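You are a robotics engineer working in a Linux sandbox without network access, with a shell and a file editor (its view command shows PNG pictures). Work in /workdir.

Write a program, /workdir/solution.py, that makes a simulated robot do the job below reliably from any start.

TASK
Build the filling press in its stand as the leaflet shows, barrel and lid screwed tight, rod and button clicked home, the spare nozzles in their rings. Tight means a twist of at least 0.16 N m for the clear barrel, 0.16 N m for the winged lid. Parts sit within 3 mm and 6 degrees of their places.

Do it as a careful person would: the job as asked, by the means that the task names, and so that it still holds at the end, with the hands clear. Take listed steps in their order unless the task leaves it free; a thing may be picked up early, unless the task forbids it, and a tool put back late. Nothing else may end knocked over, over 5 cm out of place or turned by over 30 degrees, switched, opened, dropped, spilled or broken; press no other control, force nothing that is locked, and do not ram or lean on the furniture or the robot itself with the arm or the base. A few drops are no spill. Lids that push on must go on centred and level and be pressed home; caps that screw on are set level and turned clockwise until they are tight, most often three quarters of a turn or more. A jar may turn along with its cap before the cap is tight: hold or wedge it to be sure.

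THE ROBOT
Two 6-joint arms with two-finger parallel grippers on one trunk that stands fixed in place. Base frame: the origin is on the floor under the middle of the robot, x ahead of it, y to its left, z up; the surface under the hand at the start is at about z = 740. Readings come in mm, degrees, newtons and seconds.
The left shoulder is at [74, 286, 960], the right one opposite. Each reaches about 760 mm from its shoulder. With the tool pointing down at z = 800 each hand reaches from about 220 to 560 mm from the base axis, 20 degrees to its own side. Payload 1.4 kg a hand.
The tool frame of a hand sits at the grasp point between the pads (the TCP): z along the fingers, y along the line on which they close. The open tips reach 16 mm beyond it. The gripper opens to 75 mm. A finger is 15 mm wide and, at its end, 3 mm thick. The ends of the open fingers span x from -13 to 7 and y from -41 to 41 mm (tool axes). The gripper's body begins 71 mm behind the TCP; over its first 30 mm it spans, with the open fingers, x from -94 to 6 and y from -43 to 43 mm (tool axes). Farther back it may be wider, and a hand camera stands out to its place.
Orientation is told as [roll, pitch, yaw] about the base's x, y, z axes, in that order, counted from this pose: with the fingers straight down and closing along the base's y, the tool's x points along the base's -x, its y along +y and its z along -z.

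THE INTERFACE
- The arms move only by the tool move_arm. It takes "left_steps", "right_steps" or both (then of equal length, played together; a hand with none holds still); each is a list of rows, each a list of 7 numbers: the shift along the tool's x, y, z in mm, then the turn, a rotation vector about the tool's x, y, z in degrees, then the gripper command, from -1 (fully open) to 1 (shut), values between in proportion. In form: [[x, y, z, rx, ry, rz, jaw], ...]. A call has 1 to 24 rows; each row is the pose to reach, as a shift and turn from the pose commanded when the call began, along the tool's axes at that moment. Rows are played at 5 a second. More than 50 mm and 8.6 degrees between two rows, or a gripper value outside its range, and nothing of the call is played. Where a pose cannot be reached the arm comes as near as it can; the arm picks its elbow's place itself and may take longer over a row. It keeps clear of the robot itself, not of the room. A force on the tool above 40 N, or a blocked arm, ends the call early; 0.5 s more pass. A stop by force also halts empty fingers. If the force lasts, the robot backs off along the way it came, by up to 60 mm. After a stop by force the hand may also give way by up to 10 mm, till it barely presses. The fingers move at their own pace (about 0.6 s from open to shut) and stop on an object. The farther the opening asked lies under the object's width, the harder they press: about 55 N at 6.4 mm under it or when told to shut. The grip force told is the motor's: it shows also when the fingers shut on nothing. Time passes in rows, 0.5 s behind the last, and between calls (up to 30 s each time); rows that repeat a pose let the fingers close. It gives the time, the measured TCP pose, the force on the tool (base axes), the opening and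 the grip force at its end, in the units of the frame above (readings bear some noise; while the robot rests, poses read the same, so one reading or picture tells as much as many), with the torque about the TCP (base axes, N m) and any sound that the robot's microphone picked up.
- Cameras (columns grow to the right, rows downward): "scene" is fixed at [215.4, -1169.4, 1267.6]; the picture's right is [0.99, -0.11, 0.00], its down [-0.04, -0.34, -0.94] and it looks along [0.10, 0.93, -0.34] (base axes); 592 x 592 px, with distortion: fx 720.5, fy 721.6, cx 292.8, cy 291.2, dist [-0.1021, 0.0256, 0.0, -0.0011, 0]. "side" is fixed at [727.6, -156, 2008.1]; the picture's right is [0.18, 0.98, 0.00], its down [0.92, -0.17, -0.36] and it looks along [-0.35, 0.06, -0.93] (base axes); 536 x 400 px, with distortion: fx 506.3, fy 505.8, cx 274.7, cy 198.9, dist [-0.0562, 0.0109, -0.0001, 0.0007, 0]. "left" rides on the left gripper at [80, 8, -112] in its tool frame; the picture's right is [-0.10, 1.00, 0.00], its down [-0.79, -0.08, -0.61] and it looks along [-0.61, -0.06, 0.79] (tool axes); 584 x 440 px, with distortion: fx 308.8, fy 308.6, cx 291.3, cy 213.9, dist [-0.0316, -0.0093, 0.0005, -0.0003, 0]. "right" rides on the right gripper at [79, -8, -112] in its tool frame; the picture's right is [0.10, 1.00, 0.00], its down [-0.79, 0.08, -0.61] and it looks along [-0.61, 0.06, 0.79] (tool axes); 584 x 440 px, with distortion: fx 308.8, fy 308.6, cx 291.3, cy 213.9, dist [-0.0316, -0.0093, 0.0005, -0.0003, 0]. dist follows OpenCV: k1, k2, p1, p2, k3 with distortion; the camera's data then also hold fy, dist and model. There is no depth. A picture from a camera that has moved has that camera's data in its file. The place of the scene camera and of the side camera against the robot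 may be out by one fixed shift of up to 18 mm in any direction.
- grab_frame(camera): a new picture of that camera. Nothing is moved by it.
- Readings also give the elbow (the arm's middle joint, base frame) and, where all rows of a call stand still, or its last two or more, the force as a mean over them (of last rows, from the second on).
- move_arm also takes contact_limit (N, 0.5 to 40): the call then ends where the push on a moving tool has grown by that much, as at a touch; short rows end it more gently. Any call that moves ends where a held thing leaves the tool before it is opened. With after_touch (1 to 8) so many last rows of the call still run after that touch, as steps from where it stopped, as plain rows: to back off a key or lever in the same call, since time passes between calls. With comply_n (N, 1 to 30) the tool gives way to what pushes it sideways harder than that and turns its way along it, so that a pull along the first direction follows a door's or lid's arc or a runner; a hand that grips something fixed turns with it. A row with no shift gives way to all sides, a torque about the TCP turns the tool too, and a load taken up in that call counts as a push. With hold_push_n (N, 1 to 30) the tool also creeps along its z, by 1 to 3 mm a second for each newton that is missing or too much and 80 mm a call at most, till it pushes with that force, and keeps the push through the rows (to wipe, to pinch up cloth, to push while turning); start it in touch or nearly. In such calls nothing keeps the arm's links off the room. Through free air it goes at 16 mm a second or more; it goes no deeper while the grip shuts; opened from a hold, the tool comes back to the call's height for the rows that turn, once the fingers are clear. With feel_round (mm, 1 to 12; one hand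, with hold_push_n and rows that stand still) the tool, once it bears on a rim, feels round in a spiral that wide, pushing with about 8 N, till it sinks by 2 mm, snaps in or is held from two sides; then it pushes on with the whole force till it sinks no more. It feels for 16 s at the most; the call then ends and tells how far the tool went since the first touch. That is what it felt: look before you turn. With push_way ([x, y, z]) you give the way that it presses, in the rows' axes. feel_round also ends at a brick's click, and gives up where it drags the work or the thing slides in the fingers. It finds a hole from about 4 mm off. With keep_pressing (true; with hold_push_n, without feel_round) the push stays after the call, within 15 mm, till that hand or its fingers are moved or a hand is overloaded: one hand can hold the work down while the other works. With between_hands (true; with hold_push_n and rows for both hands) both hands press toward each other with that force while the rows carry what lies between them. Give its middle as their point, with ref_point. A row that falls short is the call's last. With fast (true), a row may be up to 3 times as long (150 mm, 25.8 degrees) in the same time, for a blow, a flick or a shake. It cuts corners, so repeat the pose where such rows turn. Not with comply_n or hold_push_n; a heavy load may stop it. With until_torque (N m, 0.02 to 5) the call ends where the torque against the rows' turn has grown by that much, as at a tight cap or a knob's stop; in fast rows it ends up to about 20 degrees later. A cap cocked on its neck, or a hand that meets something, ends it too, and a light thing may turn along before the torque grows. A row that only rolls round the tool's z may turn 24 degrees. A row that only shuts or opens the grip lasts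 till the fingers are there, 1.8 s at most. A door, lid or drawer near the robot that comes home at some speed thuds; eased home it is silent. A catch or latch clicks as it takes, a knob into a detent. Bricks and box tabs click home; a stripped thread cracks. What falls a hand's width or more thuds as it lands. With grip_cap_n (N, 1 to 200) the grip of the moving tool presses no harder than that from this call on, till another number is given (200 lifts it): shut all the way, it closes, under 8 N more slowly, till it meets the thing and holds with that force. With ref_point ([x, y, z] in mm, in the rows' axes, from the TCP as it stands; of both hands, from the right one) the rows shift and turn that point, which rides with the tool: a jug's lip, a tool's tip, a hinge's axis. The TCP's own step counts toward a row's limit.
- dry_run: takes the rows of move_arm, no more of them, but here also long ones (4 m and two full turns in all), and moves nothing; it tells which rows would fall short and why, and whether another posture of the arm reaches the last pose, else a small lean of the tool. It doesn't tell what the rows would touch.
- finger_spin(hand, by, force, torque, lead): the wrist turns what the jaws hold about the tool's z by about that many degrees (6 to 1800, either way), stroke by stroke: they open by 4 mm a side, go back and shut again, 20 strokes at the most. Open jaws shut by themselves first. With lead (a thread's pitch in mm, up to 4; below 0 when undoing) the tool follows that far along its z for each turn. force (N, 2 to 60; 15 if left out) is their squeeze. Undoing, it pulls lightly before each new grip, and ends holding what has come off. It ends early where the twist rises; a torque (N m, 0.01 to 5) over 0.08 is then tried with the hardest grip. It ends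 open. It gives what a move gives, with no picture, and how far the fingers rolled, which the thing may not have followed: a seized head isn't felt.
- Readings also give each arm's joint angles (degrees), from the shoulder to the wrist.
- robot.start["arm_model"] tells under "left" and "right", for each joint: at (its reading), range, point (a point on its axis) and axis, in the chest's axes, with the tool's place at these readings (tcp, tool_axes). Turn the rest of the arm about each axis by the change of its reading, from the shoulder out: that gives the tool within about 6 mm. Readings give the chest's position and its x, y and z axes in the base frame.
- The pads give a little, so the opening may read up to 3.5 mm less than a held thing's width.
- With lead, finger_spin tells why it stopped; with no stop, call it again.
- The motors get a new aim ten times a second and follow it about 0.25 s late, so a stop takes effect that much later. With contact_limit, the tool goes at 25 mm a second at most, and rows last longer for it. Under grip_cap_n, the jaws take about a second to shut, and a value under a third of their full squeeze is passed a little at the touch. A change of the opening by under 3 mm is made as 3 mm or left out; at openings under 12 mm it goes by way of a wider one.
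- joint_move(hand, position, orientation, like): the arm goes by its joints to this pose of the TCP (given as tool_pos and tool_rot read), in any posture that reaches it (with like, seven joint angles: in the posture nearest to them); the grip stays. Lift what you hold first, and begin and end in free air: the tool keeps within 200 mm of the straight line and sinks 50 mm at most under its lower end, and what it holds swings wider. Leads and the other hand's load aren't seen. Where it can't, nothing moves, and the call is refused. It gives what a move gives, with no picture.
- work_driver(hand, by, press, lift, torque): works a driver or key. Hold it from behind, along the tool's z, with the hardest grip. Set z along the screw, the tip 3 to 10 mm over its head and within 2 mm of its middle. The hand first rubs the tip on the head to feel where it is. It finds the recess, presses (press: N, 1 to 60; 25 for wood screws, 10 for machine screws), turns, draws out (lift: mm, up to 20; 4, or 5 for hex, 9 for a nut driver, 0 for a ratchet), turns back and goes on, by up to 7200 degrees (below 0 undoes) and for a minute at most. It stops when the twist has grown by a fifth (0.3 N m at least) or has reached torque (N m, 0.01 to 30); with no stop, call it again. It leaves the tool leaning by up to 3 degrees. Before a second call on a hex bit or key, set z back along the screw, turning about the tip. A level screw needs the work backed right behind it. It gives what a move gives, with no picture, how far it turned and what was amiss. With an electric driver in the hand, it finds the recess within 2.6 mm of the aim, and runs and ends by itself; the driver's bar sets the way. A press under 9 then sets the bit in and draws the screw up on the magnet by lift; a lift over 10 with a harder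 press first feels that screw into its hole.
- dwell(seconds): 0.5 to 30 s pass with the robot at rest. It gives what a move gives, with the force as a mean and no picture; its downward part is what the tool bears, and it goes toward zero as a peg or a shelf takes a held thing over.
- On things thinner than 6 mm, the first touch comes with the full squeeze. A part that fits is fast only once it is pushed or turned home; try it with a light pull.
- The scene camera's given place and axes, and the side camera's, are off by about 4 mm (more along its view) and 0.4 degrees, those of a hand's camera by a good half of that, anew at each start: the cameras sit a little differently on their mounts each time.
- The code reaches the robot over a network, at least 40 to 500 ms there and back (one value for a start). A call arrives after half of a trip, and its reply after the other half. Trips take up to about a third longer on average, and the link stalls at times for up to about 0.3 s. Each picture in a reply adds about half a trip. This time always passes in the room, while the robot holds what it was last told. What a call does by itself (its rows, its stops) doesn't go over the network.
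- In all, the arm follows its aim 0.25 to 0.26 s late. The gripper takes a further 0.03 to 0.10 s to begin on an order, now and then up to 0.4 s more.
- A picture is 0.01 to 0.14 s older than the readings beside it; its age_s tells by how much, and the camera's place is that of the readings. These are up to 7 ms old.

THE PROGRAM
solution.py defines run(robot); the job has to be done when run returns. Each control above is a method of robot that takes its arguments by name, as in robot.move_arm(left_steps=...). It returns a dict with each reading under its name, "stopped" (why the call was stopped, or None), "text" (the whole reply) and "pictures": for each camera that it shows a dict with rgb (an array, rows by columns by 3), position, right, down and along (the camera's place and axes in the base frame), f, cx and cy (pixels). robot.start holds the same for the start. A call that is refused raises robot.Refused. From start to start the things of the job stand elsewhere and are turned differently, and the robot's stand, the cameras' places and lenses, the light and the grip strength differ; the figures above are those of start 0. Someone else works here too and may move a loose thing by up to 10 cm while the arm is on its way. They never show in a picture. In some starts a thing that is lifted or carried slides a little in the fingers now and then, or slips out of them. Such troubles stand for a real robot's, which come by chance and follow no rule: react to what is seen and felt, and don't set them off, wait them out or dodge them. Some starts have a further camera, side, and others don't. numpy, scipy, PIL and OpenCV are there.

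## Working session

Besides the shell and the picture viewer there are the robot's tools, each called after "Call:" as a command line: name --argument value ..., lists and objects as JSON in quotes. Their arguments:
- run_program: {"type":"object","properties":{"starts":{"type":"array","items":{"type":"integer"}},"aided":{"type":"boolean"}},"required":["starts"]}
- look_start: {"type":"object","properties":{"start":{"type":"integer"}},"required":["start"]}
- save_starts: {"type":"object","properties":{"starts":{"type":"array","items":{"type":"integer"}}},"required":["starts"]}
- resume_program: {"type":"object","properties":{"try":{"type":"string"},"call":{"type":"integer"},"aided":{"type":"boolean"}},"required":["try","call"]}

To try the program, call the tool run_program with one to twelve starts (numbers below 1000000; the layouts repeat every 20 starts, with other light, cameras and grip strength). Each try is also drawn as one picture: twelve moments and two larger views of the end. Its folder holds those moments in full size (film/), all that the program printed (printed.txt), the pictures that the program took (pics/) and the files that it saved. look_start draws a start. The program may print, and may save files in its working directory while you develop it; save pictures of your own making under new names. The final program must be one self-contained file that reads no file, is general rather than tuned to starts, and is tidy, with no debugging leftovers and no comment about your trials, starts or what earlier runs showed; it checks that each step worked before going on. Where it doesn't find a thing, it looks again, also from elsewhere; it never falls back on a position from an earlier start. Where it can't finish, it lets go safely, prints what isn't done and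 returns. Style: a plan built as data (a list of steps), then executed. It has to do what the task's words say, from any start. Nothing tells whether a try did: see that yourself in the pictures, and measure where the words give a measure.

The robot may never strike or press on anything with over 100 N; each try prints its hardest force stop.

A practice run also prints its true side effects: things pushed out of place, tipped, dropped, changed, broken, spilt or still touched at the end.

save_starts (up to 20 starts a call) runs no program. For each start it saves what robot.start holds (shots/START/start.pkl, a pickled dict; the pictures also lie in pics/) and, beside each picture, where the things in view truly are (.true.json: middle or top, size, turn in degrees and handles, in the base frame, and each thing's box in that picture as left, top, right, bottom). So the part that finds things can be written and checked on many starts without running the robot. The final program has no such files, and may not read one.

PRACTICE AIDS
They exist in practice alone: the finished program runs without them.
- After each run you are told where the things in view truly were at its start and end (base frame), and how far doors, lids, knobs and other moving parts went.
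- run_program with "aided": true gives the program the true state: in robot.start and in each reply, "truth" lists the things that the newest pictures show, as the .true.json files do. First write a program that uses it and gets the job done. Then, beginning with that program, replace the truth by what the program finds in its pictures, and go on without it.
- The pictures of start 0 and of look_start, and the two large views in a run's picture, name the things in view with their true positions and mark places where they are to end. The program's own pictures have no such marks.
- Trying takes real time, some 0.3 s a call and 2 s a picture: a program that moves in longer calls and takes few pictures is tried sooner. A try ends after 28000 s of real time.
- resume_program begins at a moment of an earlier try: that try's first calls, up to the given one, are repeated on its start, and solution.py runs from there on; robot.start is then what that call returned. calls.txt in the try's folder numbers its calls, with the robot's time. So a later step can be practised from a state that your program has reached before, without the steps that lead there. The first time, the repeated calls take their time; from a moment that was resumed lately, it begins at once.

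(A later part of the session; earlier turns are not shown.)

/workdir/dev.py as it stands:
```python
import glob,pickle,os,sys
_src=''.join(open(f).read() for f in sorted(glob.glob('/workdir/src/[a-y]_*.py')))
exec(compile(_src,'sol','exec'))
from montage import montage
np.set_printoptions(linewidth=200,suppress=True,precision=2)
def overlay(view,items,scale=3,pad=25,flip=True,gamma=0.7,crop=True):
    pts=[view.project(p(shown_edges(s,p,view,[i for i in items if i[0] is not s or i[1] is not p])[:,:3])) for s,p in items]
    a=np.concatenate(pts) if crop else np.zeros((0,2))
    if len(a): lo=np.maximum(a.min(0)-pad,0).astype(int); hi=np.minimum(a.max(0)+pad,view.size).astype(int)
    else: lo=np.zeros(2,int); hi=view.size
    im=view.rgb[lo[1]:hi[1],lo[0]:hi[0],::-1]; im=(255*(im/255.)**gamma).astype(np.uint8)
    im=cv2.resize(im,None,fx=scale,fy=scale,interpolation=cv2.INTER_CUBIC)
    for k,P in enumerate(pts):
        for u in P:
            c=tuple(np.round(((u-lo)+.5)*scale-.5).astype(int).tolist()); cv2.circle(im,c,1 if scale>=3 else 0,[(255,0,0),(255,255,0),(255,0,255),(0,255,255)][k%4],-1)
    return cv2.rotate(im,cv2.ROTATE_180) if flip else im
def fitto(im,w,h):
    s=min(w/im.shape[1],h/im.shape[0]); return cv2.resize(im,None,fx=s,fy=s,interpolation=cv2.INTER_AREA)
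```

```bash
cd /workdir && cat src/d_parts.py src/e_calibration.py src/f_arm.py
```

```text
# ---------------------------------------------------------------- the gripper

def finger_shape(sign):
    """One finger, a little oversize, with its pad at y = 0."""
    sections = [(15.5, -5.5, 0, 3.5), (-8, -22, 0, 7.5), (-55, -55, 2.5, 25), (-72, -60, 2.5, 25)]
    corners = [[(x, sign * y, z) for x in (far, 8) for y in (inner, outer)] for z, far, inner, outer in sections]
    return Shape([Hull(a + b) for a, b in zip(corners, corners[1:])])


FINGERS = {sign: finger_shape(sign) for sign in (-1, 1)}
PALM = Shape([box((-94, 9), (-48, 48), (-100, -58))])


def gripper_shapes(tool, width):
    return [(PALM, tool)] + [(FINGERS[sign], tool * Pose(Y * sign * width / 2)) for sign in FINGERS]


# ---------------------------------------------------------------- the kit; each shape stands on z = 0

POCKET_X, POCKET_FLOOR, RING_XS = -51.0, 44.0, {"green nozzle": 8.0, "pink nozzle": 50.0}
STAND = Shape(
    [box((-89.7, 89.7), (-44.7, 44.7), (3, 17)), box((POCKET_X - 34, POCKET_X + 34), (-34, 34), (16, POCKET_FLOOR)),
     prism(hexagon(58.5, POCKET_X), 43, 50), box((-15, 73), (-20, 20), (16, POCKET_FLOOR))],
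    [prism(hexagon(51.2, POCKET_X), POCKET_FLOOR, 50.01), cylinder(13.8, 17, POCKET_FLOOR + 0.01, POCKET_X),
     *[cylinder(10.2, 17, POCKET_FLOOR + 0.01, x) for x in RING_XS.values()]],
    [circle_points(17.9, POCKET_FLOOR, x) for x in RING_XS.values()])
ROD_HOLE = np.array([66.0, 0, 4])
BLOCK = Shape([box((-88, 88), (-25, 25), (0, 4)), box((-88, 88), (-20, 20), (3, 32))],
              [cylinder(7.3, 4, 32.01, ROD_HOLE[0]), *[cylinder(10, 4, 32.01, x) for x in (-66, -22, 22)]])
NOZZLE = Shape([Lathe([(0, 0), (4, 0), (10.2, 24), (13.3, 24), (13.3, 38), (8.4, 38), (8.4, 24), (0, 24)])])
RING = Shape([prism(hexagon(50), 0, 15)], [cylinder(21, 3, 15.01), cylinder(10.3, -0.01, 3.01)])
BARREL = Shape([cylinder(20, 0, 100)], clear=True)
PISTON = Shape([Lathe([(0, 0), (15.8, 0), (16.8, 1), (16.8, 10.3), (15.3, 11.5), (9, 11.5), (9, 22.7), (6.2, 22.7), (6.2, 11.5), (0, 11.5)])])
ROD = Shape([Lathe([(0, 0), (6, 0), (6, 98), (3.9, 98), (3.9, 108), (0, 108)])])
LID = Shape([Lathe([(21, 0), (24.6, 0), (24.6, 15), (11, 15), (11, 23), (6.7, 23), (6.7, 12), (21, 12)]),
             *[prism([(s * x, y) for x, w in ((22, 8), (41, 8), (44.5, 6.5), (46, 3)) for y in (-w, w)], 9.5, 15) for s in (-1, 1)]])
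BUTTON = Shape([Lathe([(0, 0), (8.5, 0), (8.5, 14), (17, 14), (17, 23), (9, 24.5), (0, 25)])])


@dataclass(frozen=True)
class Hold:
    """A place on a part where the fingers can close."""
    width: float
    fingertips: float                        # the height on the part down to which they reach
    spins: tuple = tuple(range(0, 360, 15))  # the headings on the part along which the hand may lie
    effort: float = 0.0


@dataclass(eq=False)
class Thing:
    name: str
    shape: Shape
    colour: tuple             # its shares of red, green and blue
    leans: tuple = (0,)       # the leans of its axis at which it can rest on the table, the usual one first
    period: int = 0           # the least turn about its axis after which it looks the same; 0 if it is round
    holds: tuple = ()
    force: float = 25.0       # of the grip
    stands_well: bool = True
    lies_well: bool = False
    pose: Pose = None         # None while it is held or not found


def kit():
    wood, orange, grey = (0.43, 0.36, 0.21), (0.57, 0.29, 0.14), (0.35, 0.36, 0.29)
    nozzles = {"green": (0.24, 0.52, 0.24), "pink": (0.47, 0.26, 0.27), "yellow": (0.49, 0.42, 0.09)}
    across_wings = tuple(a + b for a in (0, 180) for b in range(-30, 31, 15))
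    things = [Thing("stand", STAND, wood, period=360),
              Thing("block", BLOCK, wood, period=180),
              Thing("ring", RING, orange, (0, 180), 60, (Hold(50, 7.5, tuple(range(30, 360, 60))),), 35),
              Thing("lid", LID, orange, (0, 180), 180, (Hold(49.2, 2.5, across_wings), Hold(22, 16.5, effort=4)), 200),
              Thing("button", BUTTON, orange, (0, 180, 59), 0, (Hold(34, 12),), 200),
              Thing("piston", PISTON, grey, (0, 180, 123), 0, (Hold(18, 13),)),
              Thing("barrel", BARREL, grey, (90, 0), 0, (Hold(40.8, 70), Hold(40.8, 50, effort=0.3)), 35, lies_well=True),
              *[Thing(f"{name} nozzle", NOZZLE, colour, (0, 69, 180), 0, (Hold(26.6, 26.5),), stands_well=False, lies_well=True)
                for name, colour in nozzles.items()],
              Thing("rod", ROD, grey, (90, 0), 0, (Hold(12, 80),), 200, stands_well=False, lies_well=True)]
    return {thing.name: thing for thing in things}


# ---------------------------------------------------------------- where the arms truly are

def features(view):
    """Rays (as slopes) and descriptors of the distinct points that the gripper does not cover."""
    sift = cv2.SIFT_create(1200, contrastThreshold=0.02, enable_precise_upscale=True)
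    points, codes = sift.detectAndCompute(cv2.cvtColor(view.rgb, cv2.COLOR_RGB2GRAY), view.uncovered())
    if len(points) < 10:
        return np.zeros((0, 2)), np.zeros((0, 128))
    return view.straightened([p.pt for p in points]), np.sqrt(codes / codes.sum(1, keepdims=True))


def matching_features(first, second, first_features, second_features):
    """Pairs of feature numbers that show the same point in both views."""
    (slopes1, codes1), (slopes2, codes2) = first_features, second_features
    if min(len(codes1), len(codes2)) == 0:
        return []
    apart = np.sqrt(np.maximum(2 - 2 * codes1 @ codes2.T, 0))
    nearest = apart.argmin(1)
    clear = apart.min(1) < 0.75 * np.partition(apart, 1, axis=1)[:, 1]
    a = np.nonzero(clear & (apart.argmin(0)[nearest] == np.arange(len(nearest))))[0]
    b = nearest[a]
    rays1, rays2 = (unit(np.c_[s, np.ones(len(s))]) @ v.camera.rot.T for s, v in ((slopes1[a], first), (slopes2[b], second)))
    plausible = abs((unit(np.cross(rays1, first.camera.pos - second.camera.pos)) * rays2).sum(1)) < 0.25
    a, b = a[plausible], b[plausible]
    if len(a) < 12:
        return []
    agree = cv2.findEssentialMat(slopes1[a], slopes2[b], np.eye(3), cv2.USAC_MAGSAC, 0.999, 1 / first.focal[0])[1]
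    if agree is None or agree.sum() < 12:
        return []
    return list(zip(a[agree.ravel() > 0], b[agree.ravel() > 0]))


def feature_tracks(views):
    """Points seen in three views or more: for each sighting the view's number, the point's and the ray's slopes."""
    found = [features(view) for view in views]
    owner = np.concatenate([np.full(len(f[0]), i) for i, f in enumerate(found)])
    starts = np.searchsorted(owner, np.arange(len(views)))
    links = np.array([(starts[i] + a, starts[j] + b) for i, j in itertools.combinations(range(len(views)), 2)
                      for a, b in matching_features(views[i], views[j], found[i], found[j])], int).reshape(-1, 2)
    track = connected_components(coo_matrix((np.ones(len(links)), links.T), (len(owner),) * 2), directed=False)[1]
    sizes = np.bincount(track)
    different = np.bincount(np.unique(np.c_[track, owner], axis=0)[:, 0])
    kept = ((sizes >= 3) & (sizes == different))[track]
    return owner[kept], np.unique(track[kept], return_inverse=True)[1], np.concatenate([f[0] for f in found])[kept]


def summed(values, index, count):
    total = np.zeros((count, *values.shape[1:]))
    np.add.at(total, index, values)
    return total


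@dataclass
class Landmark:
    """A thing at rest on the table, and how it was seen: view, pose in the camera's frame, information."""
    pose: Pose
    sightings: list


class Calibration:
    """For each arm: six joint offsets, the sag of four joints per N m, the camera's shift and turn on its mount."""
    USUAL = np.r_[np.zeros(6), 0.045, 0.04, 0.45, 0.85, np.zeros(6)]
    LEEWAY = np.r_[1, 1, 1, 3, 3, 3, 0.03, 0.06, 0.2, 0.4, 2.5, 2.5, 2.5, 0.25, 0.25, 0.25]
    JITTER = 0.08
    ON_TABLE = np.array([50, 50, 0.4, 0.2, 0.2, 20])

    def __init__(self, start):
        self.mounts, self.landmarks = {}, []
        for side in SIDES:
            picture = start["pictures"][side]
            axes = Rotation.from_matrix(np.array([picture["right"], picture["down"], picture["along"]]).T).as_matrix()
            self.mounts[side] = read_pose(start, side).inverse * Pose(picture["position"], axes)
        self.values = self.prior = np.tile(self.USUAL, 2)
        self.information = np.diag(np.tile(self.LEEWAY, 2) ** -2)

    def span(self, side):
        first = list(SIDES).index(side) * len(self.USUAL)
        return slice(first, first + len(self.USUAL))

    def sag(self, side):
        return np.r_[0, self.values[self.span(side)][6:10], 0]

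    def joint_error(self, side, q):
        return self.values[self.span(side)][:6] + self.sag(side) * weight_torques(side, q)

    def tool(self, side, q):
        return forward(side, q + self.joint_error(side, q))

    def mount(self, side):
        return self.mounts[side].moved(self.values[self.span(side)][10:])

    def reading_for(self, side, tool):
        """The joint readings at which the tool truly has this pose."""
        q = true = inverse(side, tool)
        for _ in range(3):
            q = true - self.joint_error(side, q)
        return q

    def camera(self, side, q, jitter=0.0):
        """The camera's pose and how it changes with the joints and with the calibration's values."""
        tool, points, axes = arm_chain(side, q + self.joint_error(side, q) + jitter)
        camera = tool * self.mount(side)
        by_joint = np.r_[np.radians(np.cross(axes, camera.pos - points)).T, axes.T]
        by_value = np.zeros((6, len(self.values)))
        by_value[:, self.span(side)] = np.c_[by_joint, (by_joint * weight_torques(side, q))[:, 1:5], block_diag(tool.rot, tool.rot)]
        return camera, by_joint, by_value

    def update(self, views):
        for view in views:
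            view.move_to(self.camera(view.side, view.q, view.jitter)[0])

    def adjust_to_pictures(self, views):
        """Bundle adjustment on points that several views share. Gives those of the points that are well fixed."""
        seen_in, point, slopes = feature_tracks(views)
        if len(point) == 0:
            return np.zeros((0, 3))
        count, points_count, size, focal = len(views), point.max() + 1, len(self.values), views[0].focal[0]
        jitter, points = np.zeros((count, 6)), None
        stiffness = block_diag(self.information, np.eye(6 * count) / self.JITTER ** 2)
        for tolerance in np.r_[np.geomspace(40, 0.6, 11), 0.6, 0.6]:
            cameras, by_joint, by_value = zip(*[self.camera(v.side, v.q, j) for v, j in zip(views, jitter)])
            eyes, axes = np.array([c.pos for c in cameras])[seen_in], np.array([c.rot for c in cameras])[seen_in]
            if points is None or tolerance > 5:
                rays = unit(np.einsum("nij,nj->ni", axes, np.c_[slopes, np.ones(len(slopes))]))
                across = np.eye(3) - rays[:, :, None] * rays[:, None] * 0.9999
                pulls = np.einsum("nij,nj->ni", across, eyes + 500 * rays)
                points = np.linalg.solve(summed(across, point, points_count), summed(pulls, point, points_count)[..., None])[..., 0]
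            sight = points[point] - eyes
            local = np.einsum("nji,nj->ni", axes, sight)
            depth = np.maximum(local[:, 2:], 80)
            miss = (local[:, :2] / depth - slopes) * focal
            error = np.linalg.norm(miss, axis=1)
            weight = (local[:, 2] > 80) / (0.4 * np.sqrt(1 + (error / tolerance) ** 2))
            lens = np.concatenate([np.broadcast_to(np.eye(2), (len(depth), 2, 2)), -(local[:, :2] / depth)[..., None]], 2)
            by_point = lens @ axes.transpose(0, 2, 1) * (focal * weight / depth[:, 0])[:, None, None]
            by_camera = np.concatenate([-by_point, np.radians(by_point @ cross_matrix(sight))], 2)
            miss = (miss * weight[:, None])[..., None]
            point_rows, camera_rows = by_point.transpose(0, 2, 1), by_camera.transpose(0, 2, 1)
            point_inverse = np.linalg.inv(summed(point_rows @ by_point, point, points_count) + 1e-5 * np.eye(3))
            point_slope = summed(point_rows @ miss, point, points_count)
            coupling = np.zeros((count, 6, points_count, 3))
            coupling[seen_in, :, point] = camera_rows @ by_point
            coupling = coupling.reshape(6 * count, points_count, 3)
            reduced = (coupling.transpose(1, 0, 2) @ point_inverse).transpose(1, 0, 2).reshape(6 * count, -1)
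            coupling = coupling.reshape(6 * count, -1)
            normal = block_diag(*summed(camera_rows @ by_camera, seen_in, count)) - reduced @ coupling.T
            slope = summed(camera_rows @ miss, seen_in, count).ravel() - reduced @ point_slope.ravel()
            chain = np.c_[np.concatenate(by_value), block_diag(*by_joint)]
            normal = chain.T @ normal @ chain + stiffness
            step = -np.linalg.solve(normal, chain.T @ slope + stiffness @ np.r_[self.values - self.prior, jitter.ravel()])
            self.values, jitter = self.values + step[:size], jitter + step[size:].reshape(-1, 6)
            points = points - (point_inverse @ (point_slope + (coupling.T @ (chain @ step)).reshape(-1, 3, 1)))[..., 0]
        self.prior, self.information = self.values, np.linalg.inv(np.linalg.inv(normal)[:size, :size])
        for view, own in zip(views, jitter):
            view.jitter = own
        self.update(views)
        agreeing = np.bincount(point, error < 1)
        return points[(agreeing >= 3) & (agreeing == np.bincount(point)) & (np.trace(point_inverse, axis1=1, axis2=2) < 6 ** 2)]

    def add_landmark(self, shape, rest, seen, views):
        """Notes how each of the views shows a thing that truly has the pose rest and seems to have the pose seen."""
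        fits = [fit_shape(shape, seen, [view], (3, 3, 3, 0.5, 0.5, 2), reach=3) for view in views]
        sightings = [(view.side, view.q, view.camera.inverse * fit.pose, fit.information)
                     for view, fit in zip(views, fits) if fit.match > 0.6 and fit.count > 40]
        self.landmarks.append(Landmark(rest, sightings))
        return self.landmarks[-1]

    def adjust_to_landmarks(self):
        size = len(self.values)
        poses = [mark.pose for mark in self.landmarks]
        stiffness = block_diag(self.information, *[np.diag(self.ON_TABLE ** -2.0)] * len(poses))
        for tolerance in (100, 30, 12, 12):
            away = np.concatenate([self.values - self.prior] + [m.pose.step_to(p) for m, p in zip(self.landmarks, poses)])
            normal, slope = stiffness.copy(), stiffness @ away
            for k, mark in enumerate(self.landmarks):
                for side, q, relative, information in mark.sightings:
                    camera, by_joint, by_value = self.camera(side, q)
                    seen, lever = camera * relative, np.eye(6)
                    lever[:3, 3:] = -np.radians(cross_matrix(seen.pos - camera.pos))
                    shaken, depth = lever @ by_joint * self.JITTER, np.r_[seen.pos - camera.pos, 0, 0, 0] * 0.004
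                    noise = shaken @ shaken.T + np.outer(depth, depth) + np.diag([0.05, 0.05, 0.05, 0.1, 0.1, 0.1])
                    weight = information @ np.linalg.inv(np.eye(6) + noise @ information)
                    miss = poses[k].step_to(seen)
                    weight /= 1 + miss @ weight @ miss / tolerance
                    rows = np.zeros((6, len(slope)))
                    rows[:, :size], rows[:, size + 6 * k:size + 6 * k + 6] = lever @ by_value, -np.eye(6)
                    normal += rows.T @ weight @ rows
                    slope += rows.T @ weight @ miss
            step = -np.linalg.solve(normal, slope)
            self.values = self.values + step[:size]
            poses = [pose.moved(own) for pose, own in zip(poses, step[size:].reshape(-1, 6))]
        for mark, pose in zip(self.landmarks, poses):
            shift = mark.pose.step_to(pose)
            mark.pose = mark.pose.moved(shift * [1, 1, 0, 0, 0, 1])


# ---------------------------------------------------------------- moving an arm

OPEN = 75.0
PARKED = {side: inverse(side, Pose([270, 450 * s, 1000], tool_axes(0, 0))) for side, s in SIDES.items()}


class Trouble(Exception):
    """A step did not go as it should."""


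class Arm:
    """One arm. Its aims are joint angles in the terms of its readings; its poses are the true ones."""
    LEAD = np.array([0.1, 0.45, 0.35, 0.2, 0.2, 0.2])  # how far friction keeps a moving joint behind its aim
    FRICTION = np.array([0.15, 0.45, 0.55, 0.3, 0.2, 0.25])  # the spread of that lag at rest
    ROW_TURN, ROWS = 6.0, 24

    def __init__(self, robot, side, calibration):
        self.robot, self.side, self.calibration = robot, side, calibration
        self.opening, self.load, self.heard = OPEN, None, ""
        self.note(robot.start)
        self.aim = self.q

    def note(self, reply):
        self.q = inverse(self.side, read_pose(reply, self.side))
        self.width = reply[f"{self.side}_grip_width"]
        self.heard += str(reply.get("heard") or "")
        self.reply = reply

    @property
    def tool(self):
        return self.calibration.tool(self.side, self.q)

    @property
    def parked(self):
        return length(self.q - PARKED[self.side]) < 5

    @property
    def holding(self):
        return self.load is not None and abs(self.width - self.load.hold.width + 1) < 4

    @property
    def clicked(self):
        return "snap" in self.heard or "click" in self.heard

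    def reading_for(self, tool):
        return self.calibration.reading_for(self.side, tool)

    def take_aim(self):
        """Makes the robot's commanded pose known again; the hand must be in free air."""
        tool = forward(self.side, self.aim)
        turn = Rotation.from_matrix(tool.rot @ TOOL_DOWN).as_euler("xyz", degrees=True)
        self.note(self.robot.joint_move(hand=self.side, position=tool.pos.tolist(), orientation=turn.tolist(),
                                        like=np.insert(self.aim, 2, 0).tolist()))

    def between(self, first, last, pace):
        """Joint angles on the way from first to last, at most pace mm of the tool's way apart."""
        tools = [forward(self.side, q) for q in np.linspace(first, last, 5)]
        steps = np.array([a.step_to(b) for a, b in zip(tools, tools[1:])]).reshape(-1, 2, 3)
        count = int(np.ceil(4 * (np.linalg.norm(steps, axis=2) / [pace, self.ROW_TURN]).max()))
        return list(np.linspace(first, last, max(count, 1) + 1)[1:])

    def play(self, aims, pace=35.0, **options):
        aims = [q for first, last in zip([self.aim, *aims], aims) for q in self.between(first, last, pace)]
        for part in np.array_split(aims, np.ceil(len(aims) / self.ROWS)):
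            origin = forward(self.side, self.aim).inverse
            steps = [origin * forward(self.side, q) for q in part]
            rows = [[*step.pos, *rotation_vector(step.rot), 1 - 2 * self.opening / OPEN] for step in steps]
            reply = self.robot.move_arm(**{f"{self.side}_steps": np.array(rows).tolist()}, **options)
            self.note(reply)
            self.aim = self.q if reply["stopped"] else part[-1]
            if reply["stopped"]:
                raise Trouble(f"the {self.side} arm was stopped: {reply['stopped']}")

    def move_to(self, tool, pace=12.0):
        """Goes straight to the pose, aiming past it by as much as friction holds the joints back."""
        start, goal = self.tool, self.reading_for(tool)
        step = start.step_to(tool)
        count = int(max(length(step[:3]) / pace, length(step[3:]) / 4)) + 1
        lead = self.LEAD * np.clip((goal - self.q) / 0.15, -1, 1)
        self.play([self.reading_for(start.moved(step * k / count)) + lead for k in range(1, count + 1)] + [goal + lead])

    def settle_at(self, tool, tolerance=1.0):
        for _ in range(3):
            self.move_to(tool)
            if length(self.tool.pos - tool.pos) < tolerance:
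                break

    def torque_map(self, q, point):
        """The matrix that gives the joint torques for a force at the point and a torque."""
        _, points, axes = arm_chain(self.side, q + self.calibration.joint_error(self.side, q))
        return np.c_[np.cross(axes, point - points) / 1000, axes]

    def pressing_aim(self, tool, point, force):
        """The aim at which the soft joints make the tool, held at this pose, exert the force at the point."""
        q = self.reading_for(tool)
        return q + (1 / JOINT_STIFFNESS + self.calibration.sag(self.side)) * (self.torque_map(q, point)[:, :3] @ force)

    def exerted(self, point, expected=np.zeros(3)):
        """The likeliest force at the point, and torque about it, that explain the joints' lag behind their aims."""
        torques = self.torque_map(self.q, point)
        expected, spread = np.r_[expected, 0, 0, 0], np.diag(np.square([2, 2, 3, 0.15, 0.15, 1]))
        friction = np.diag(np.square(self.FRICTION * JOINT_STIFFNESS))
        surplus = JOINT_STIFFNESS * (self.aim - self.q) - torques @ expected
        return expected + spread @ torques.T @ np.linalg.solve(torques @ spread @ torques.T + friction, surplus)

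    def loaded_tool(self):
        """The tool's pose while it presses on something."""
        bent = self.calibration.sag(self.side) * JOINT_STIFFNESS * (self.aim - self.q)
        return self.calibration.tool(self.side, self.q - bent)

    def open_to(self, opening):
        self.opening = min(opening, OPEN)
        self.play([self.aim] * 2)

    def grip(self, force):
        self.opening = 0.0
        self.play([self.aim] * 3, grip_cap_n=force)

    def look(self):
        self.note(self.robot.dwell(seconds=0.5))
        picture = self.robot.grab_frame(camera=self.side)["pictures"][self.side]
        camera = self.calibration.camera(self.side, self.q)[0]
        held = [(self.load.thing.shape, self.tool * self.load.pose)] if self.load else []
        return View(picture, self.side, self.q, camera, gripper_shapes(self.tool, self.width) + held)
```

```bash
cd /workdir && cat src/g_space.py src/h_find.py
```

```text
# ---------------------------------------------------------------- keeping clear, and choosing grasps

GRIP_POINT = np.array([1.0, 0, 10])  # where a held part's axis passes between the pads
FINGER_BALLS = np.array([(x, r, z, r) for z, r, xs in ((13.5, 1.8, (-3.5, 1, 5.5)), (5, 2.6, (-8, -2, 4.5)), (-8, 4, (-17, -7, 3)),
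                                                       (-22, 6.5, (-26, -12, 1)), (-38, 10, (-35, -18, -2)), (-55, 13, (-45, -24, -4)))
                         for x in xs])
BODY_BALLS = np.array([(x, y, -84, 23) for x in (-76, -44, -12) for y in (-28, 0, 28)] +
                      [(-44, 0, -120, 45), (-44, 0, -166, 48), (20, 0, -115, 18), (50, 0, -115, 18), (80, 0, -112, 28)])
BENCH = box((-300, 178), (-600, 600), (0, 895))
OTHER_ARM = {side: box((0, 420), (-s * 330, -s * 700), (960, 1400)) for side, s in SIDES.items()}
TILTS = (-75, -60, -45, -30, -15, 0, 8, 15, 22, 30, 37, 45, 52, 60, 70, 90)
REGRASP_EFFORT = 2.0
JOINT_RESERVE, JOINT_SPARE = np.array([8, 8, 2, 1.5, 9, 3]), np.array([2, 2, 8, 2, 3, 2])


def stack(poses):
    return Pose([p.pos for p in poses], [p.rot for p in poses])


def column(points):
    """The room that the points take up, down to below the table."""
    return Hull(np.r_[points, points * [1, 1, 0]])


def hand_balls(opening, load=None):
    """Rows of centre and radius, in the tool's frame, that cover the hand and what it holds."""
    balls = [BODY_BALLS, *[(FINGER_BALLS + [0, opening / 2, 0, 0]) * [1, s, 1, 1] for s in (-1, 1)]]
    if load:
        corners, middle = load.thing.shape.corners, load.thing.shape.centre[2]
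        points = np.concatenate([corners + (middle - corners[:, 2:]) * Z * k for k in (0, 0.35, 0.7)])
        balls.append(np.c_[load.pose(points), np.zeros(len(points))])
    return np.concatenate(balls)


def clearance(tools, balls, obstacles, fingertips_low=False):
    """For each of a stack of tool poses, the least distance from the obstacles and the table."""
    points = tools.pos[:, None] + balls[:, :3] @ tools.rot.transpose(0, 2, 1)
    gaps = points[..., 2] - TABLE + np.where(fingertips_low & (balls[:, 2] > -10), 30, 0)
    low, high = points.min((0, 1)) - 70, points.max((0, 1)) + 70
    for hull in obstacles:
        if (hull.corners.max(0) > low).all() and (hull.corners.min(0) < high).all():
            gaps = np.minimum(gaps, hull.distance(points))
    return (gaps - balls[:, 3]).min(1)


def reach_effort(arm, tools, spare):
    """How awkward each of a stack of tool poses is for the joints; infinite out of reach."""
    q = inverse(arm.side, tools) - arm.calibration.joint_error(arm.side, np.array([0, 35, 70, 50, 90, 0.0]))
    margins = joint_margins(q)
    effort = 3 * np.exp(-np.maximum(margins, 0) / 6).sum(-1) + ((q[..., 4] - 90) / 50) ** 2 + (q[..., 5] / 120) ** 2
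    return np.where((margins > JOINT_RESERVE + spare * JOINT_SPARE).all(-1), effort, np.inf)


def pose_effort(arm, tools, rise, balls, obstacles, spare):
    """The same with the way up from each pose, and with how near the hand comes to the obstacles."""
    effort = np.maximum(reach_effort(arm, tools, spare), reach_effort(arm, tools.shifted(Z * rise), spare))
    within = np.isfinite(effort)
    if within.any():
        gap = clearance(Pose(tools.pos[within], tools.rot[within]), balls, obstacles, fingertips_low=True)
        effort[within] += np.where(gap > 2.0 * spare, 5 * np.exp(-np.maximum(gap, 0) / 5), np.inf)
    return effort


def route(arm, goal, obstacles):
    """Joint angles to pass through on a clear way to the goal, over the things and if need be nearer to the shoulder."""
    balls = hand_balls(arm.width, arm.load)

    def gaps(qs):
        return clearance(stack([arm.calibration.tool(arm.side, q) for q in qs]), balls, obstacles)

    def retreats(q):
        tool = arm.calibration.tool(arm.side, q)
        inward = unit((arm_base(arm.side) - tool.pos) * [1, 1, 0])
        options = [arm.reading_for(tool.shifted(Z * up + inward * back)) for up in (40, 80, 130, 180) for back in (0, 0.5 * up, -0.4 * up)]
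        options += [q - [0, angle, 0, 0, 0, 0] for angle in (6, 12, 20, 30)]
        return [q] + [option for option in options if joint_margins(option).min() > 2]

    def clear(first, last, *least):
        way = [first, *arm.between(first, last, 15)]
        return (gaps(way) > np.linspace(*least, len(way))).all()

    for wanted in (25.0, 10.0):
        ends = []
        for q, gap in zip((arm.q, goal), gaps([arm.q, goal])):
            least = min(gap - 3, wanted)
            ends.append([via for via in retreats(q) if gaps([via])[0] > wanted and clear(q, via, least, least)])
        pairs = sorted(itertools.product(*ends), key=lambda p: length(p[0] - arm.q) + length(p[1] - p[0]) + length(goal - p[1]))
        for first, last in pairs:
            if clear(first, last, wanted - 3, wanted - 3):
                return [first, last, goal]
    raise Trouble(f"the {arm.side} arm finds no clear way")


def grasp_pose(hold, spin, tilt):
    """The tool's pose on a part."""
    axes = tool_axes(spin, tilt)
    below = -min((axes @ (np.array([x, 0, 15.0]) - GRIP_POINT))[2] for x in (-5, 7))
    return Pose(Z * (hold.fingertips + below) - axes @ GRIP_POINT, axes)


@functools.cache
def grasp_poses(hold, spins):
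    return stack([grasp_pose(hold, spin, tilt) for tilt in TILTS for spin in spins])


def upright(pose):
    return pose.axis[2] > 0.9


def resting(shape, yaw, lean, point=np.zeros(3)):
    """The pose in which the shape touches the table, its middle over the point and its axis leaning toward the yaw."""
    rot = turn_z(yaw) @ turn_y(lean)
    return Pose([*(point - rot @ shape.centre)[:2], TABLE - (shape.corners @ rot[2]).min()], rot)


def settled(thing, pose):
    """The nearest pose in which the thing rests on the table."""
    lean = min(thing.leans, key=lambda lean: abs(angle_between(pose.axis, Z) - lean))
    yaw = bearing(pose.axis) if lean % 180 else pose.yaw + lean
    return resting(thing.shape, yaw, lean, pose(thing.shape.centre))


@dataclass
class Load:
    thing: Thing
    hold: Hold
    pose: Pose  # in the tool's frame


@dataclass
class Site:
    """Where a part is taken from or brought to."""
    pose: Pose
    rise: float = 50.0    # how far the hand comes and goes straight up
    touching: tuple = ()  # things that the fingers may come close to
    play: float = 20.0    # how much wider than the part the fingers open
    lean_effort: float = 0.5
    turn_step: int = 15   # the part may come there turned by any multiple of this


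@dataclass
class Grasp:
    arm: Arm
    hold: Hold
    pose: Pose  # of the tool, in the part's frame
    site: Site


class Space:
    """What stands on the table, and how the hands get at it."""

    def __init__(self, things, arms):
        self.things, self.arms, self.rooms = things, arms, {}
        self.leaflets, self.known_table = [], None
        self.beyond = box((0, 1000), (-1000, 1000), (0, TABLE + 120))

    def note_table(self):
        """The table is known wherever a thing of the kit has stood. To the left of that, other people's things may stand."""
        points = [t.pose(t.shape.corners) for t in self.things.values() if t.pose]
        self.known_table = column(np.concatenate(points + ([self.known_table.corners] if self.known_table else [])))
        self.beyond = box((0, 1000), (self.known_table.corners[:, 1].max() + 45, 1000), (0, TABLE + 110))

    def room(self, thing):
        if self.rooms.get(thing, [None])[0] is not thing.pose:
            self.rooms[thing] = thing.pose, [column(thing.pose(solid.corners)) for solid in thing.shape.solids]
        return self.rooms[thing][1]

    def obstacles(self, arm=None, without=()):
        hulls = [BENCH, self.beyond, *self.leaflets] + [h for t in self.things.values() if t.pose and t not in without for h in self.room(t)]
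        return hulls + [OTHER_ARM[arm.side]] if arm else hulls

    def efforts(self, arm, thing, hold, tools, site, spare=True):
        """How awkward each of a stack of tool poses at the site is; spare leaves room for what a closer look may change."""
        balls = hand_balls(min(hold.width + site.play, OPEN))
        effort = pose_effort(arm, tools, site.rise, balls, self.obstacles(arm, (thing, *site.touching)), spare)
        lean = np.degrees(np.arccos(np.clip(-tools.rot[:, 2, 2], -1, 1)))
        return effort + site.lean_effort * (lean / 30) ** 2 + hold.effort

    def grasps(self, thing, site):
        """For each arm, hold and tilt: the least effort of such a grasp at the site, and that grasp."""
        efforts, grasps = [], []
        for arm, hold in itertools.product(self.arms.values(), thing.holds):
            spins = hold.spins if upright(site.pose) else (0, 180)
            poses = grasp_poses(hold, spins)
            effort = self.efforts(arm, thing, hold, site.pose * poses, site).reshape(len(TILTS), -1)
            efforts += list(effort.min(1))
            grasps += [Grasp(arm, hold, Pose(poses.pos[k], poses.rot[k]), site)
                       for k in effort.argmin(1) + np.arange(len(TILTS)) * len(spins)]
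        return np.array(efforts), grasps

    def free_spots(self, thing):
        """Points where the table is known to be there and bare, with room for the thing."""
        points = grid(400, 25) + [450, 0, TABLE]
        points = points[self.known_table.distance(points - Z * 50) < -10]
        gaps = np.min([hull.distance(points - Z * 50) for hull in self.obstacles(without=[thing])], 0)
        spots = []
        for k in np.argsort(-gaps)[:(gaps > thing.shape.high[0] + 18).sum()]:
            if all(length(points[k] - spot) > 55 for spot, _ in spots):
                spots.append((points[k], gaps[k]))
        return spots

    def waysides(self, thing):
        """Sites where the thing can be put down for a new grasp, upright or lying."""
        sites = []
        for k, (spot, gap) in enumerate(self.free_spots(thing)):
            if thing.stands_well:
                sites.append(Site(resting(thing.shape, 37 * k, 0, spot), turn_step=thing.period or 15))
            if thing.lies_well and gap > thing.shape.radius + 10:
                lean = next(lean for lean in thing.leans if lean % 180)
                sites += [Site(resting(thing.shape, 37 * k + yaw, lean, spot)) for yaw in (0, 120, 240)]
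        return sites

    def next_carry(self, thing, goal):
        """The grasp and the destination of the first carry on the easiest way to the goal, if there is a way."""
        ends = [thing.pose] + [thing.pose * Pose(Z * thing.shape.high[2], turn_y(180))] * thing.shape.clear
        takes = [self.grasps(thing, Site(pose)) for pose in ends]
        take = np.array([efforts for efforts, _ in takes])
        sites, leave = [goal], self.grasps(thing, goal)[0][None]
        onward = leave
        if (take + leave).min() > leave.min() + REGRASP_EFFORT:
            sites += self.waysides(thing)
            leave = np.array([self.grasps(thing, site)[0] for site in sites])
            for _ in range(2):
                remaining = (leave + onward.min(0)).min(1) + REGRASP_EFFORT
                onward = leave + np.r_[0, remaining[1:]][:, None]
        total = take + onward.min(0)
        if np.isinf(total.min()):
            return None
        end, kind = np.unravel_index(total.argmin(), total.shape)
        return takes[end][1][kind], sites[onward[:, kind].argmin()]

    def placing(self, arm, site):
        """The best tool pose that has the arm's load at the site, and its effort."""
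        thing, pose = arm.load.thing, arm.load.pose
        if upright(site.pose):
            turns = range(0, 360, site.turn_step)
        else:
            turns = [-bearing(pose.rot[1, [1, 0]] * [1, -1]) + half for half in (0, 180)]
        tools = [site.pose * Pose(rot=turn_z(turn)) * pose.inverse for turn in turns]
        efforts = self.efforts(arm, thing, arm.load.hold, stack(tools), site, spare=False)
        return tools[efforts.argmin()], efforts.min()

    def best_stroke(self, thing, site, firm):
        """The grasp in which a seated part can well be turned clockwise; firm asks for the best of its holds."""
        spins, best = tuple(range(0, 360, 15)), (0, None)
        for arm, hold in itertools.product(self.arms.values(), thing.holds):
            efforts = self.efforts(arm, thing, hold, site.pose * grasp_poses(hold, spins), site).reshape(len(TILTS), -1)
            for (tilt, effort), spin in itertools.product(zip(TILTS, efforts), hold.spins):
                ahead = effort[(spin // 15 - np.arange(13)) % len(spins)]
                ahead = ahead[np.cumprod(np.isfinite(ahead)) > 0]
                merit = (1 / (6 + ahead[1:] + 20 * firm * hold.effort)).sum() * (1 if arm.parked else 1.3)
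                if merit > best[0] and 0 <= tilt:
                    best = merit, Grasp(arm, hold, grasp_pose(hold, spin, tilt), site)
        return best[1]


# ---------------------------------------------------------------- finding things on the table

class EdgeMap:
    """The edges of several views, laid on level planes over the table. A level edge shows sharply on the plane at its height."""
    CORNER, CELL, CELLS = np.array([140.0, -440.0, TABLE]), 2.0, (360, 480)
    LOWEST, LAYER, LAYERS = -18.0, 3.0, 45
    COARSE = 8

    def __init__(self, views):
        rows, columns = (np.arange(n // self.COARSE) * self.COARSE + (self.COARSE - 1) / 2 for n in self.CELLS)
        plane = self.CORNER + self.CELL * (rows[:, None, None] * X + columns[:, None] * Y)
        sums = np.zeros((self.LAYERS, *self.CELLS, 3), np.float32)
        for view in views:
            image = self.level_edges(view)
            nearness = np.clip((620 - np.linalg.norm(plane - view.camera.pos, axis=2)) / 200, 0, 1)
            for k, total in enumerate(sums):
                coarse = np.dstack([view.project(plane + Z * (self.LOWEST + k * self.LAYER)), nearness]).astype(np.float32)
                fine = cv2.resize(coarse, self.CELLS[::-1])
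                total += cv2.remap(image, np.ascontiguousarray(fine[..., :2]), None, cv2.INTER_LINEAR) * fine[..., 2:]
        self.spectra = fft2((sums[..., 0] + 1j * sums[..., 1]) / (sums[..., 2] + 0.5))

    @staticmethod
    def level_edges(view):
        """For each pixel the twofold heading that its edge would have if it were level, and whether the pixel counts."""
        lines = cv2.GaussianBlur(view.lines, (0, 0), 0.8)
        strength, angle = np.hypot(lines[..., 0], lines[..., 1]), np.arctan2(lines[..., 1], lines[..., 0]) / 2
        x, y = np.meshgrid(*((np.arange(n) - c) / f for n, c, f in zip(view.size, view.middle, view.focal)))
        normals = np.dstack([np.cos(angle), np.sin(angle), -x * np.cos(angle) - y * np.sin(angle)]) @ view.camera.rot.T
        heading = 2 * np.arctan2(normals[..., 1], normals[..., 0])
        image = np.dstack([strength * np.cos(heading), strength * np.sin(heading), np.ones_like(x)])
        return (image * view.uncovered()[..., None]).astype(np.float32)

    def scores(self, shape, pose, lifts):
        """How well the shape's upper edges fit when it is moved to each cell, and lifted by each number of layers."""
        edges = shape.visible_edges(pose, Z * 5000)
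        points, ways = pose(edges[:, :3]), edges[:, 3:] @ pose.rot.T
        level = abs(ways[:, 2]) < 0.6
        points, marks = points[level], -np.exp(2j * np.arctan2(ways[level, 1], ways[level, 0])) / level.sum()
        layers = np.round((points[:, 2] - TABLE - self.LOWEST) / self.LAYER).astype(int)
        cells = np.round(points[:, :2] / self.CELL).astype(int)
        total = np.zeros((len(lifts), *self.CELLS), np.complex64)
        for layer in np.unique(layers[layers + max(lifts) < self.LAYERS]):
            pattern = np.zeros(self.CELLS, np.complex64)
            np.add.at(pattern, tuple(cells[layers == layer].T), marks[layers == layer])
            total += self.spectra[layer + np.array(lifts)] * fft2(pattern).conj()
        return ifft2(total).real

    def candidates(self, shape, poses, count, lifts):
        """The best places for a shape that rests in one of the poses, which are given over the origin."""
        best, which = np.full(self.CELLS, -1, np.float32), np.zeros(self.CELLS, int)
        for k, pose in enumerate(poses):
            for j, scores in enumerate(self.scores(shape, pose, lifts)):
                which[scores > best] = k * len(lifts) + j
                best = np.maximum(best, scores)
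        peaks = np.argwhere(best == cv2.dilate(best, np.ones((11, 11))))
        found = []
        for cell in peaks[np.argsort(-best[tuple(peaks.T)])[:count]]:
            k, j = divmod(which[tuple(cell)], len(lifts))
            found.append(poses[k].shifted([*(self.CORNER[:2] + cell * self.CELL), lifts[j] * self.LAYER]))
        return found


def rest_poses(thing, lean):
    period = 360 if lean % 180 else thing.period
    count = max(1, round(period * thing.shape.radius / 280))
    return [resting(thing.shape, yaw, lean) for yaw in np.arange(count) * period / count]


def best_views(point, views, count=10):
    """The nearest of the views in which the hand leaves the point in sight."""
    def shown(view):
        return view.shows(view.project(point), 10) and not any(
            shape.hides(pose.inverse(point[None]), pose.inverse(view.camera.pos))[0] for shape, pose in view.blockers)
    return sorted(filter(shown, views), key=lambda view: length(view.camera.pos - point))[:count]


def has_colour(thing, pose, views, blockers=()):
    seen = []
    for view in views:
        edges = shown_edges(thing.shape, pose, view, blockers)
        if len(edges) >= 8:
            mask = np.zeros(view.rgb.shape[:2], np.uint8)
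            cv2.fillConvexPoly(mask, cv2.convexHull(view.project(pose(edges[:, :3])).astype(np.int32)), 1)
            pixels = view.tone[mask > 0] + 1
            seen.append(np.median(pixels / pixels.sum(1, keepdims=True), 0))
    return bool(seen) and length(np.median(seen, 0) - thing.colour) < 0.11


def leaning_sheets(points):
    """The room behind each leaflet that the points show."""
    high, sheets = points[points[:, 2] > TABLE + 60], []
    groups = connected_components(distance_matrix(high, high) < 70)[1] if len(high) else []
    for group in np.nonzero(np.bincount(groups) >= 20)[0]:
        x, y, z = high[groups == group].T
        rows, weight = np.c_[np.ones(len(x)), y, z], np.ones(len(x))
        for _ in range(6):
            plane = np.linalg.lstsq(rows * weight[:, None], x * weight, rcond=None)[0]
            weight = 1 / np.hypot(1, (rows @ plane - x) / 3)
        sheets.append(Hull([(plane @ [1, side, height] + depth, side, height) for depth in (-5, 250)
                            for side in (y.min() - 30, y.max() + 30) for height in (TABLE - 60, z.max() + 40)]))
    return sheets
```

```bash
cd /workdir && cat src/i_scene.py; cat lg.sh; cat showv.py
```

```text
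# ---------------------------------------------------------------- looking at the table

# Poses of the left hand for looking over the table (x, y, z, heading, tilt, roll); the right hand's are their mirror images.
SURVEY = [(310, 240, 990, 0, 0, 0), (400, 240, 980, -10, 12, 0), (470, 210, 960, -10, 30, 20), (400, 290, 950, -45, 30, 0),
          (280, 320, 980, -85, 0, 0), (280, 120, 980, -100, 10, 0), (320, 50, 970, 0, 8, 0), (420, 40, 960, -10, 20, -30),
          (470, 20, 960, -5, 40, 25), (370, 60, 1000, 25, 28, 0), (280, 140, 970, 60, 5, 0), (360, 200, 1080, -15, 45, -35)]
SURVEY_MIDDLE = 35.0


class Scene:
    """The arms, and what their cameras have shown of the things on the table."""

    def __init__(self, robot):
        self.things, self.calibration = kit(), Calibration(robot.start)
        self.arms = {side: Arm(robot, side, self.calibration) for side in SIDES}
        self.space = Space(self.things, self.arms)
        self.stand, self.seated, self.overview = self.things["stand"], {}, []

    def park(self, arm):
        if not arm.parked:
            arm.play(route(arm, PARKED[arm.side], self.space.obstacles(arm)), pace=45)

    def travel(self, arm, tool):
        for other in self.arms.values():
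            if other is not arm:
                self.park(other)
        arm.play(route(arm, arm.reading_for(tool), self.space.obstacles(arm)))

    def look_from(self, places):
        """A picture from each pair of side and tool pose that is in reach and clear of the things."""
        views = []
        for side, tool in places:
            arm = self.arms[side]
            tools = stack([tool.shifted(Z * up) for up in (0, 30, 60)])
            fine = clearance(tools, hand_balls(OPEN, arm.load), self.space.obstacles(arm)) > 30
            fine &= joint_margins(arm.reading_for(tool)).min() > 1
            if fine.any():
                arm.opening = arm.opening if arm.load else OPEN
                self.travel(arm, tool.shifted(Z * 30 * fine.argmax()))
                views.append(arm.look())
        return views

    def survey(self):
        """Photographs the table, works out where the arms truly are and finds all the things."""
        for arm in self.arms.values():
            arm.aim = PARKED[arm.side]
            arm.take_aim()
        views = self.overview = self.look_from([
            (side, Pose([x, SURVEY_MIDDLE + s * y, z], tool_axes(s * heading, tilt) @ turn_z(s * roll)))
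            for side, s in SIDES.items() for x, y, z, heading, tilt, roll in SURVEY])
        log("survey", len(views), survey=views)
        points = self.calibration.adjust_to_pictures(views)
        points = views[0].camera.inverse(points)
        marks, things = {}, list(self.things.values())
        for group, lifts in ((things[:4], range(-6, 3)), (things[4:], (-1, 0, 1))):
            edge_map = EdgeMap(views)
            for thing in group:
                seen = self.find(thing, views, edge_map, lifts, 0.65)
                if seen and thing.shape is not ROD:
                    marks[thing] = self.calibration.add_landmark(thing.shape, thing.pose, seen, best_views(seen.pos, views))
            self.calibration.adjust_to_landmarks()
            self.calibration.update(views)
            for thing, mark in marks.items():
                thing.pose = mark.pose
            self.space.leaflets = leaning_sheets(views[0].camera(points))
        for thing in things:
            if not thing.pose:
                self.locate(thing, np.array([400, SURVEY_MIDDLE, TABLE]))
        self.space.note_table()

    def blockers(self, thing, pose):
        """The things that may hide parts of this one."""
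        own = (thing, *self.seated) if thing is self.stand else (thing,)
        return [(t.shape, t.pose) for t in self.things.values() if t.pose and t not in own and length(t.pose.pos - pose.pos) < 260]

    def outer_shape(self, thing, without=None):
        """The stand is seen together with the parts that are in it."""
        if thing is not self.stand:
            return thing.shape
        return Group([(STAND, Pose())] + [(t.shape, seat) for t, seat in self.seated.items() if t.pose and t is not without])

    def trial_poses(self, thing, edge_map, lifts):
        """Free places on the table where the thing seems to be, and for the rod the ways it can stand in the block."""
        count, block = 4 if thing.shape.radius > 80 else 25, self.things["block"].pose
        trials = [pose for lean in thing.leans for pose in edge_map.candidates(thing.shape, rest_poses(thing, lean), count, lifts)]
        others = [t for t in self.things.values() if t.pose and t is not thing and t not in self.seated]
        taken = self.space.leaflets + [hull for t in others for hull in self.space.room(t)]
        trials = [(pose, True) for pose in trials if all(hull.distance(pose(thing.shape.centre) * [1, 1, 0] + Z * TABLE) > 3 for hull in taken)]
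        if thing.shape is ROD and block:
            leans = [np.eye(3)] + [rotation(turn_z(a)[:, 0] * 6) for a in range(0, 360, 45)]
            trials += [(block * Pose(ROD_HOLE * [end, 1, 1] + Z * 14, lean) * Pose(-Z * 14), False) for end in (1, -1) for lean in leans]
        return trials

    def agreement(self, thing, pose, views, lean_leeway=0.3):
        """How well the views show the thing at about this pose, and the pose that fits them best."""
        shape, near, blockers = self.outer_shape(thing), best_views(pose(thing.shape.centre), views, 8), self.blockers(thing, pose)
        if len(near) < 2 or not has_colour(thing, pose, near, blockers):
            return 0.0, pose
        fit = fit_shape(shape, pose, near, (4, 4, 3, lean_leeway, lean_leeway, 4), blockers=blockers)
        if fit.match < 0.4:
            return fit.match, fit.pose
        singles = [fit_shape(shape, fit.pose, [view], (1, 1, 1, 0.2, 0.2, 1), blockers=blockers, reach=3) for view in near]
        return sum(f.match * f.count for f in singles) / max(sum(f.count for f in singles), 1), fit.pose

    def find(self, thing, views, edge_map, lifts, least):
        """Notes where the thing rests, if the views show it well enough, and gives the pose that it seems to have in them."""
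        best, seen, all_ = least, None, []
        for pose, on_table in self.trial_poses(thing, edge_map, lifts):
            match, pose = self.agreement(thing, pose, views, 0.3 if on_table else 3)
            match -= 0.04 * (abs(angle_between(pose.axis, Z) - thing.leans[0]) > 5) if on_table else -0.15
            all_.append(match)
            if match > best:
                best, seen, found = match, pose, settled(thing, pose) if on_table else pose
        if seen:
            thing.pose = found
        log("  find", thing.name, np.sort(all_)[::-1][:3], seen and (thing.pose(thing.shape.centre), round(angle_between(seen.axis, Z))), SPY.tr(thing.name))
        return seen

    def locate(self, thing, point):
        """Looks for a thing that is not where it was: first round that point, then over the whole table."""
        for chosen, least in ((best_views(point * [1, 1, 0] + Z * TABLE, self.overview, 6), 0.72), (self.overview, 0.65)):
            views = self.look_from([(v.side, self.calibration.tool(v.side, v.q)) for v in self.overview if v in chosen])
            log("  locate", thing.name, len(views), survey=views)
            if self.find(thing, views, EdgeMap(views), (-1, 0, 1), least):
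                self.space.note_table()
                return
        raise Trouble(f"the {thing.name} is nowhere to be seen")

    # ------------------------------------------------------------ measuring from close by

    def measure(self, thing, view, search=8.0, turns=(0,), without=None):
        """The pose of a thing at rest as this view shows it, or None if it isn't about where it was."""
        shape, middle = self.outer_shape(thing, without), thing.pose(thing.shape.centre)
        blockers = self.blockers(thing, thing.pose) + ([(without.shape, without.pose)] if without else [])
        poses = [thing.pose.turned_about(middle, turn_z(turn)) for turn in turns]
        pose = best_placing(shape, poses, [view], grid(search, 1), blockers)[0]
        fit = fit_shape(shape, pose, [view], (3, 3, 0.7, 0.15, 0.15, 3), blockers=blockers, reach=3)
        log("  measure", thing.name, round(fit.match, 2), fit.count, thing.pose.step_to(fit.pose), view=view, items=[(shape, fit.pose)])
        if fit.match < 0.55 or fit.count < 40:
            return None
        thing.pose = thing.pose.moved(thing.pose.step_to(fit.pose) * [1, 1, 0, 0, 0, 1])
        return fit.pose

    def measure_stand(self, view, without=None):
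        pose = self.measure(self.stand, view, 4, without=without) or self.measure(self.stand, view, 12, range(-12, 13, 2), without)
        if not pose:
            self.locate(self.stand, self.stand.pose.pos)
        for thing, seat in self.seated.items():
            thing.pose = thing.pose and self.stand.pose * seat
        if not pose:
            raise Trouble("the stand was not seen where it had been")
        return pose

    def measure_load(self, arm, view):
        """Finds the part between the fingers, where it may have slid."""
        load, tool = arm.load, arm.tool
        if not arm.holding:
            raise Trouble(f"the {load.thing.name} is not in the fingers as it should be")
        shape, prior = load.thing.shape, tool * load.pose
        fit = near = fit_shape(shape, prior, [view], (1.5, 1, 1.5, 0.5, 2, 1), tool.rot, reach=4)
        if fit.match < 0.7:
            poses = [prior.turned_about(tool(GRIP_POINT), rotation(tool.rot[:, 1] * a)) for a in range(-30, 31, 3)]
            pose = best_placing(shape, poses, [view], grid(14, 1, tool.rot[:, 0], tool.axis))[0]
            wider = fit_shape(shape, pose, [view], (4, 1, 4, 1, 5, 1.5), tool.rot, reach=3)
            log("   wider", round(wider.match, 2), round(near.match, 2), load.pose.step_to(tool.inverse * wider.pose))
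            fit = wider if wider.match > max(fit.match + 0.12, 0.6) else fit
        log("  in hand", round(fit.match, 2), fit.count, load.pose.step_to(tool.inverse * fit.pose), view=view, items=[(shape, fit.pose)])
        if fit.match > 0.4:
            load.pose = tool.inverse * fit.pose


#!/bin/bash
# lg.sh run from to
awk -v a=$2 -v b=$3 '$1+0>=a && $1+0<=b' runs/$1/log.txt | sed -e 's/array//g' -e 's/  */ /g' -e 's/\[ /[/g' -e 's/ \]/]/g' -e 's/\.0\([],]\)/\1/g' | cut -c1-${4:-150}
from dev import *
def loadv(f):
    tag,side,q,cam,bl,pic,png,items,truth=pickle.load(open(f,'rb'))
    pic['rgb']=cv2.imdecode(png,1); v=View(pic,side,q,Pose(*cam),[(s,Pose(*p)) for s,p in zip([PALM,FINGERS[-1],FINGERS[1]],bl)])
    return v,[(globals()[n],Pose(p,r)) for n,p,r in items],truth
if __name__=='__main__':
    d=sys.argv[1]; full=sys.argv[2]=='f'; ims=[]
    for k in sys.argv[3:]:
        for f in sorted(glob.glob(f'runs/{d}/v{k}*.pkl' if '_' in k else f'runs/{d}/v{k}_*.pkl'))[:1]:
            v,items,_=loadv(f); im=fitto(overlay(v,items,scale=2 if full else 3,crop=not full,pad=30),440 if full else 330,330)
            c=np.zeros((330,440 if full else 330,3),np.uint8); c[:im.shape[0],:im.shape[1]]=im[:330,:c.shape[1]]; cv2.putText(c,os.path.basename(f)[:-4],(3,12),0,.45,(255,255,255)); ims.append(c)
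    n=3 if full else 4
    while len(ims)%n and len(ims)>n: ims.append(ims[0]*0)
    cv2.imwrite('v/s.png',np.vstack([np.hstack(ims[i:i+n]) for i in range(0,len(ims),n)]))
```

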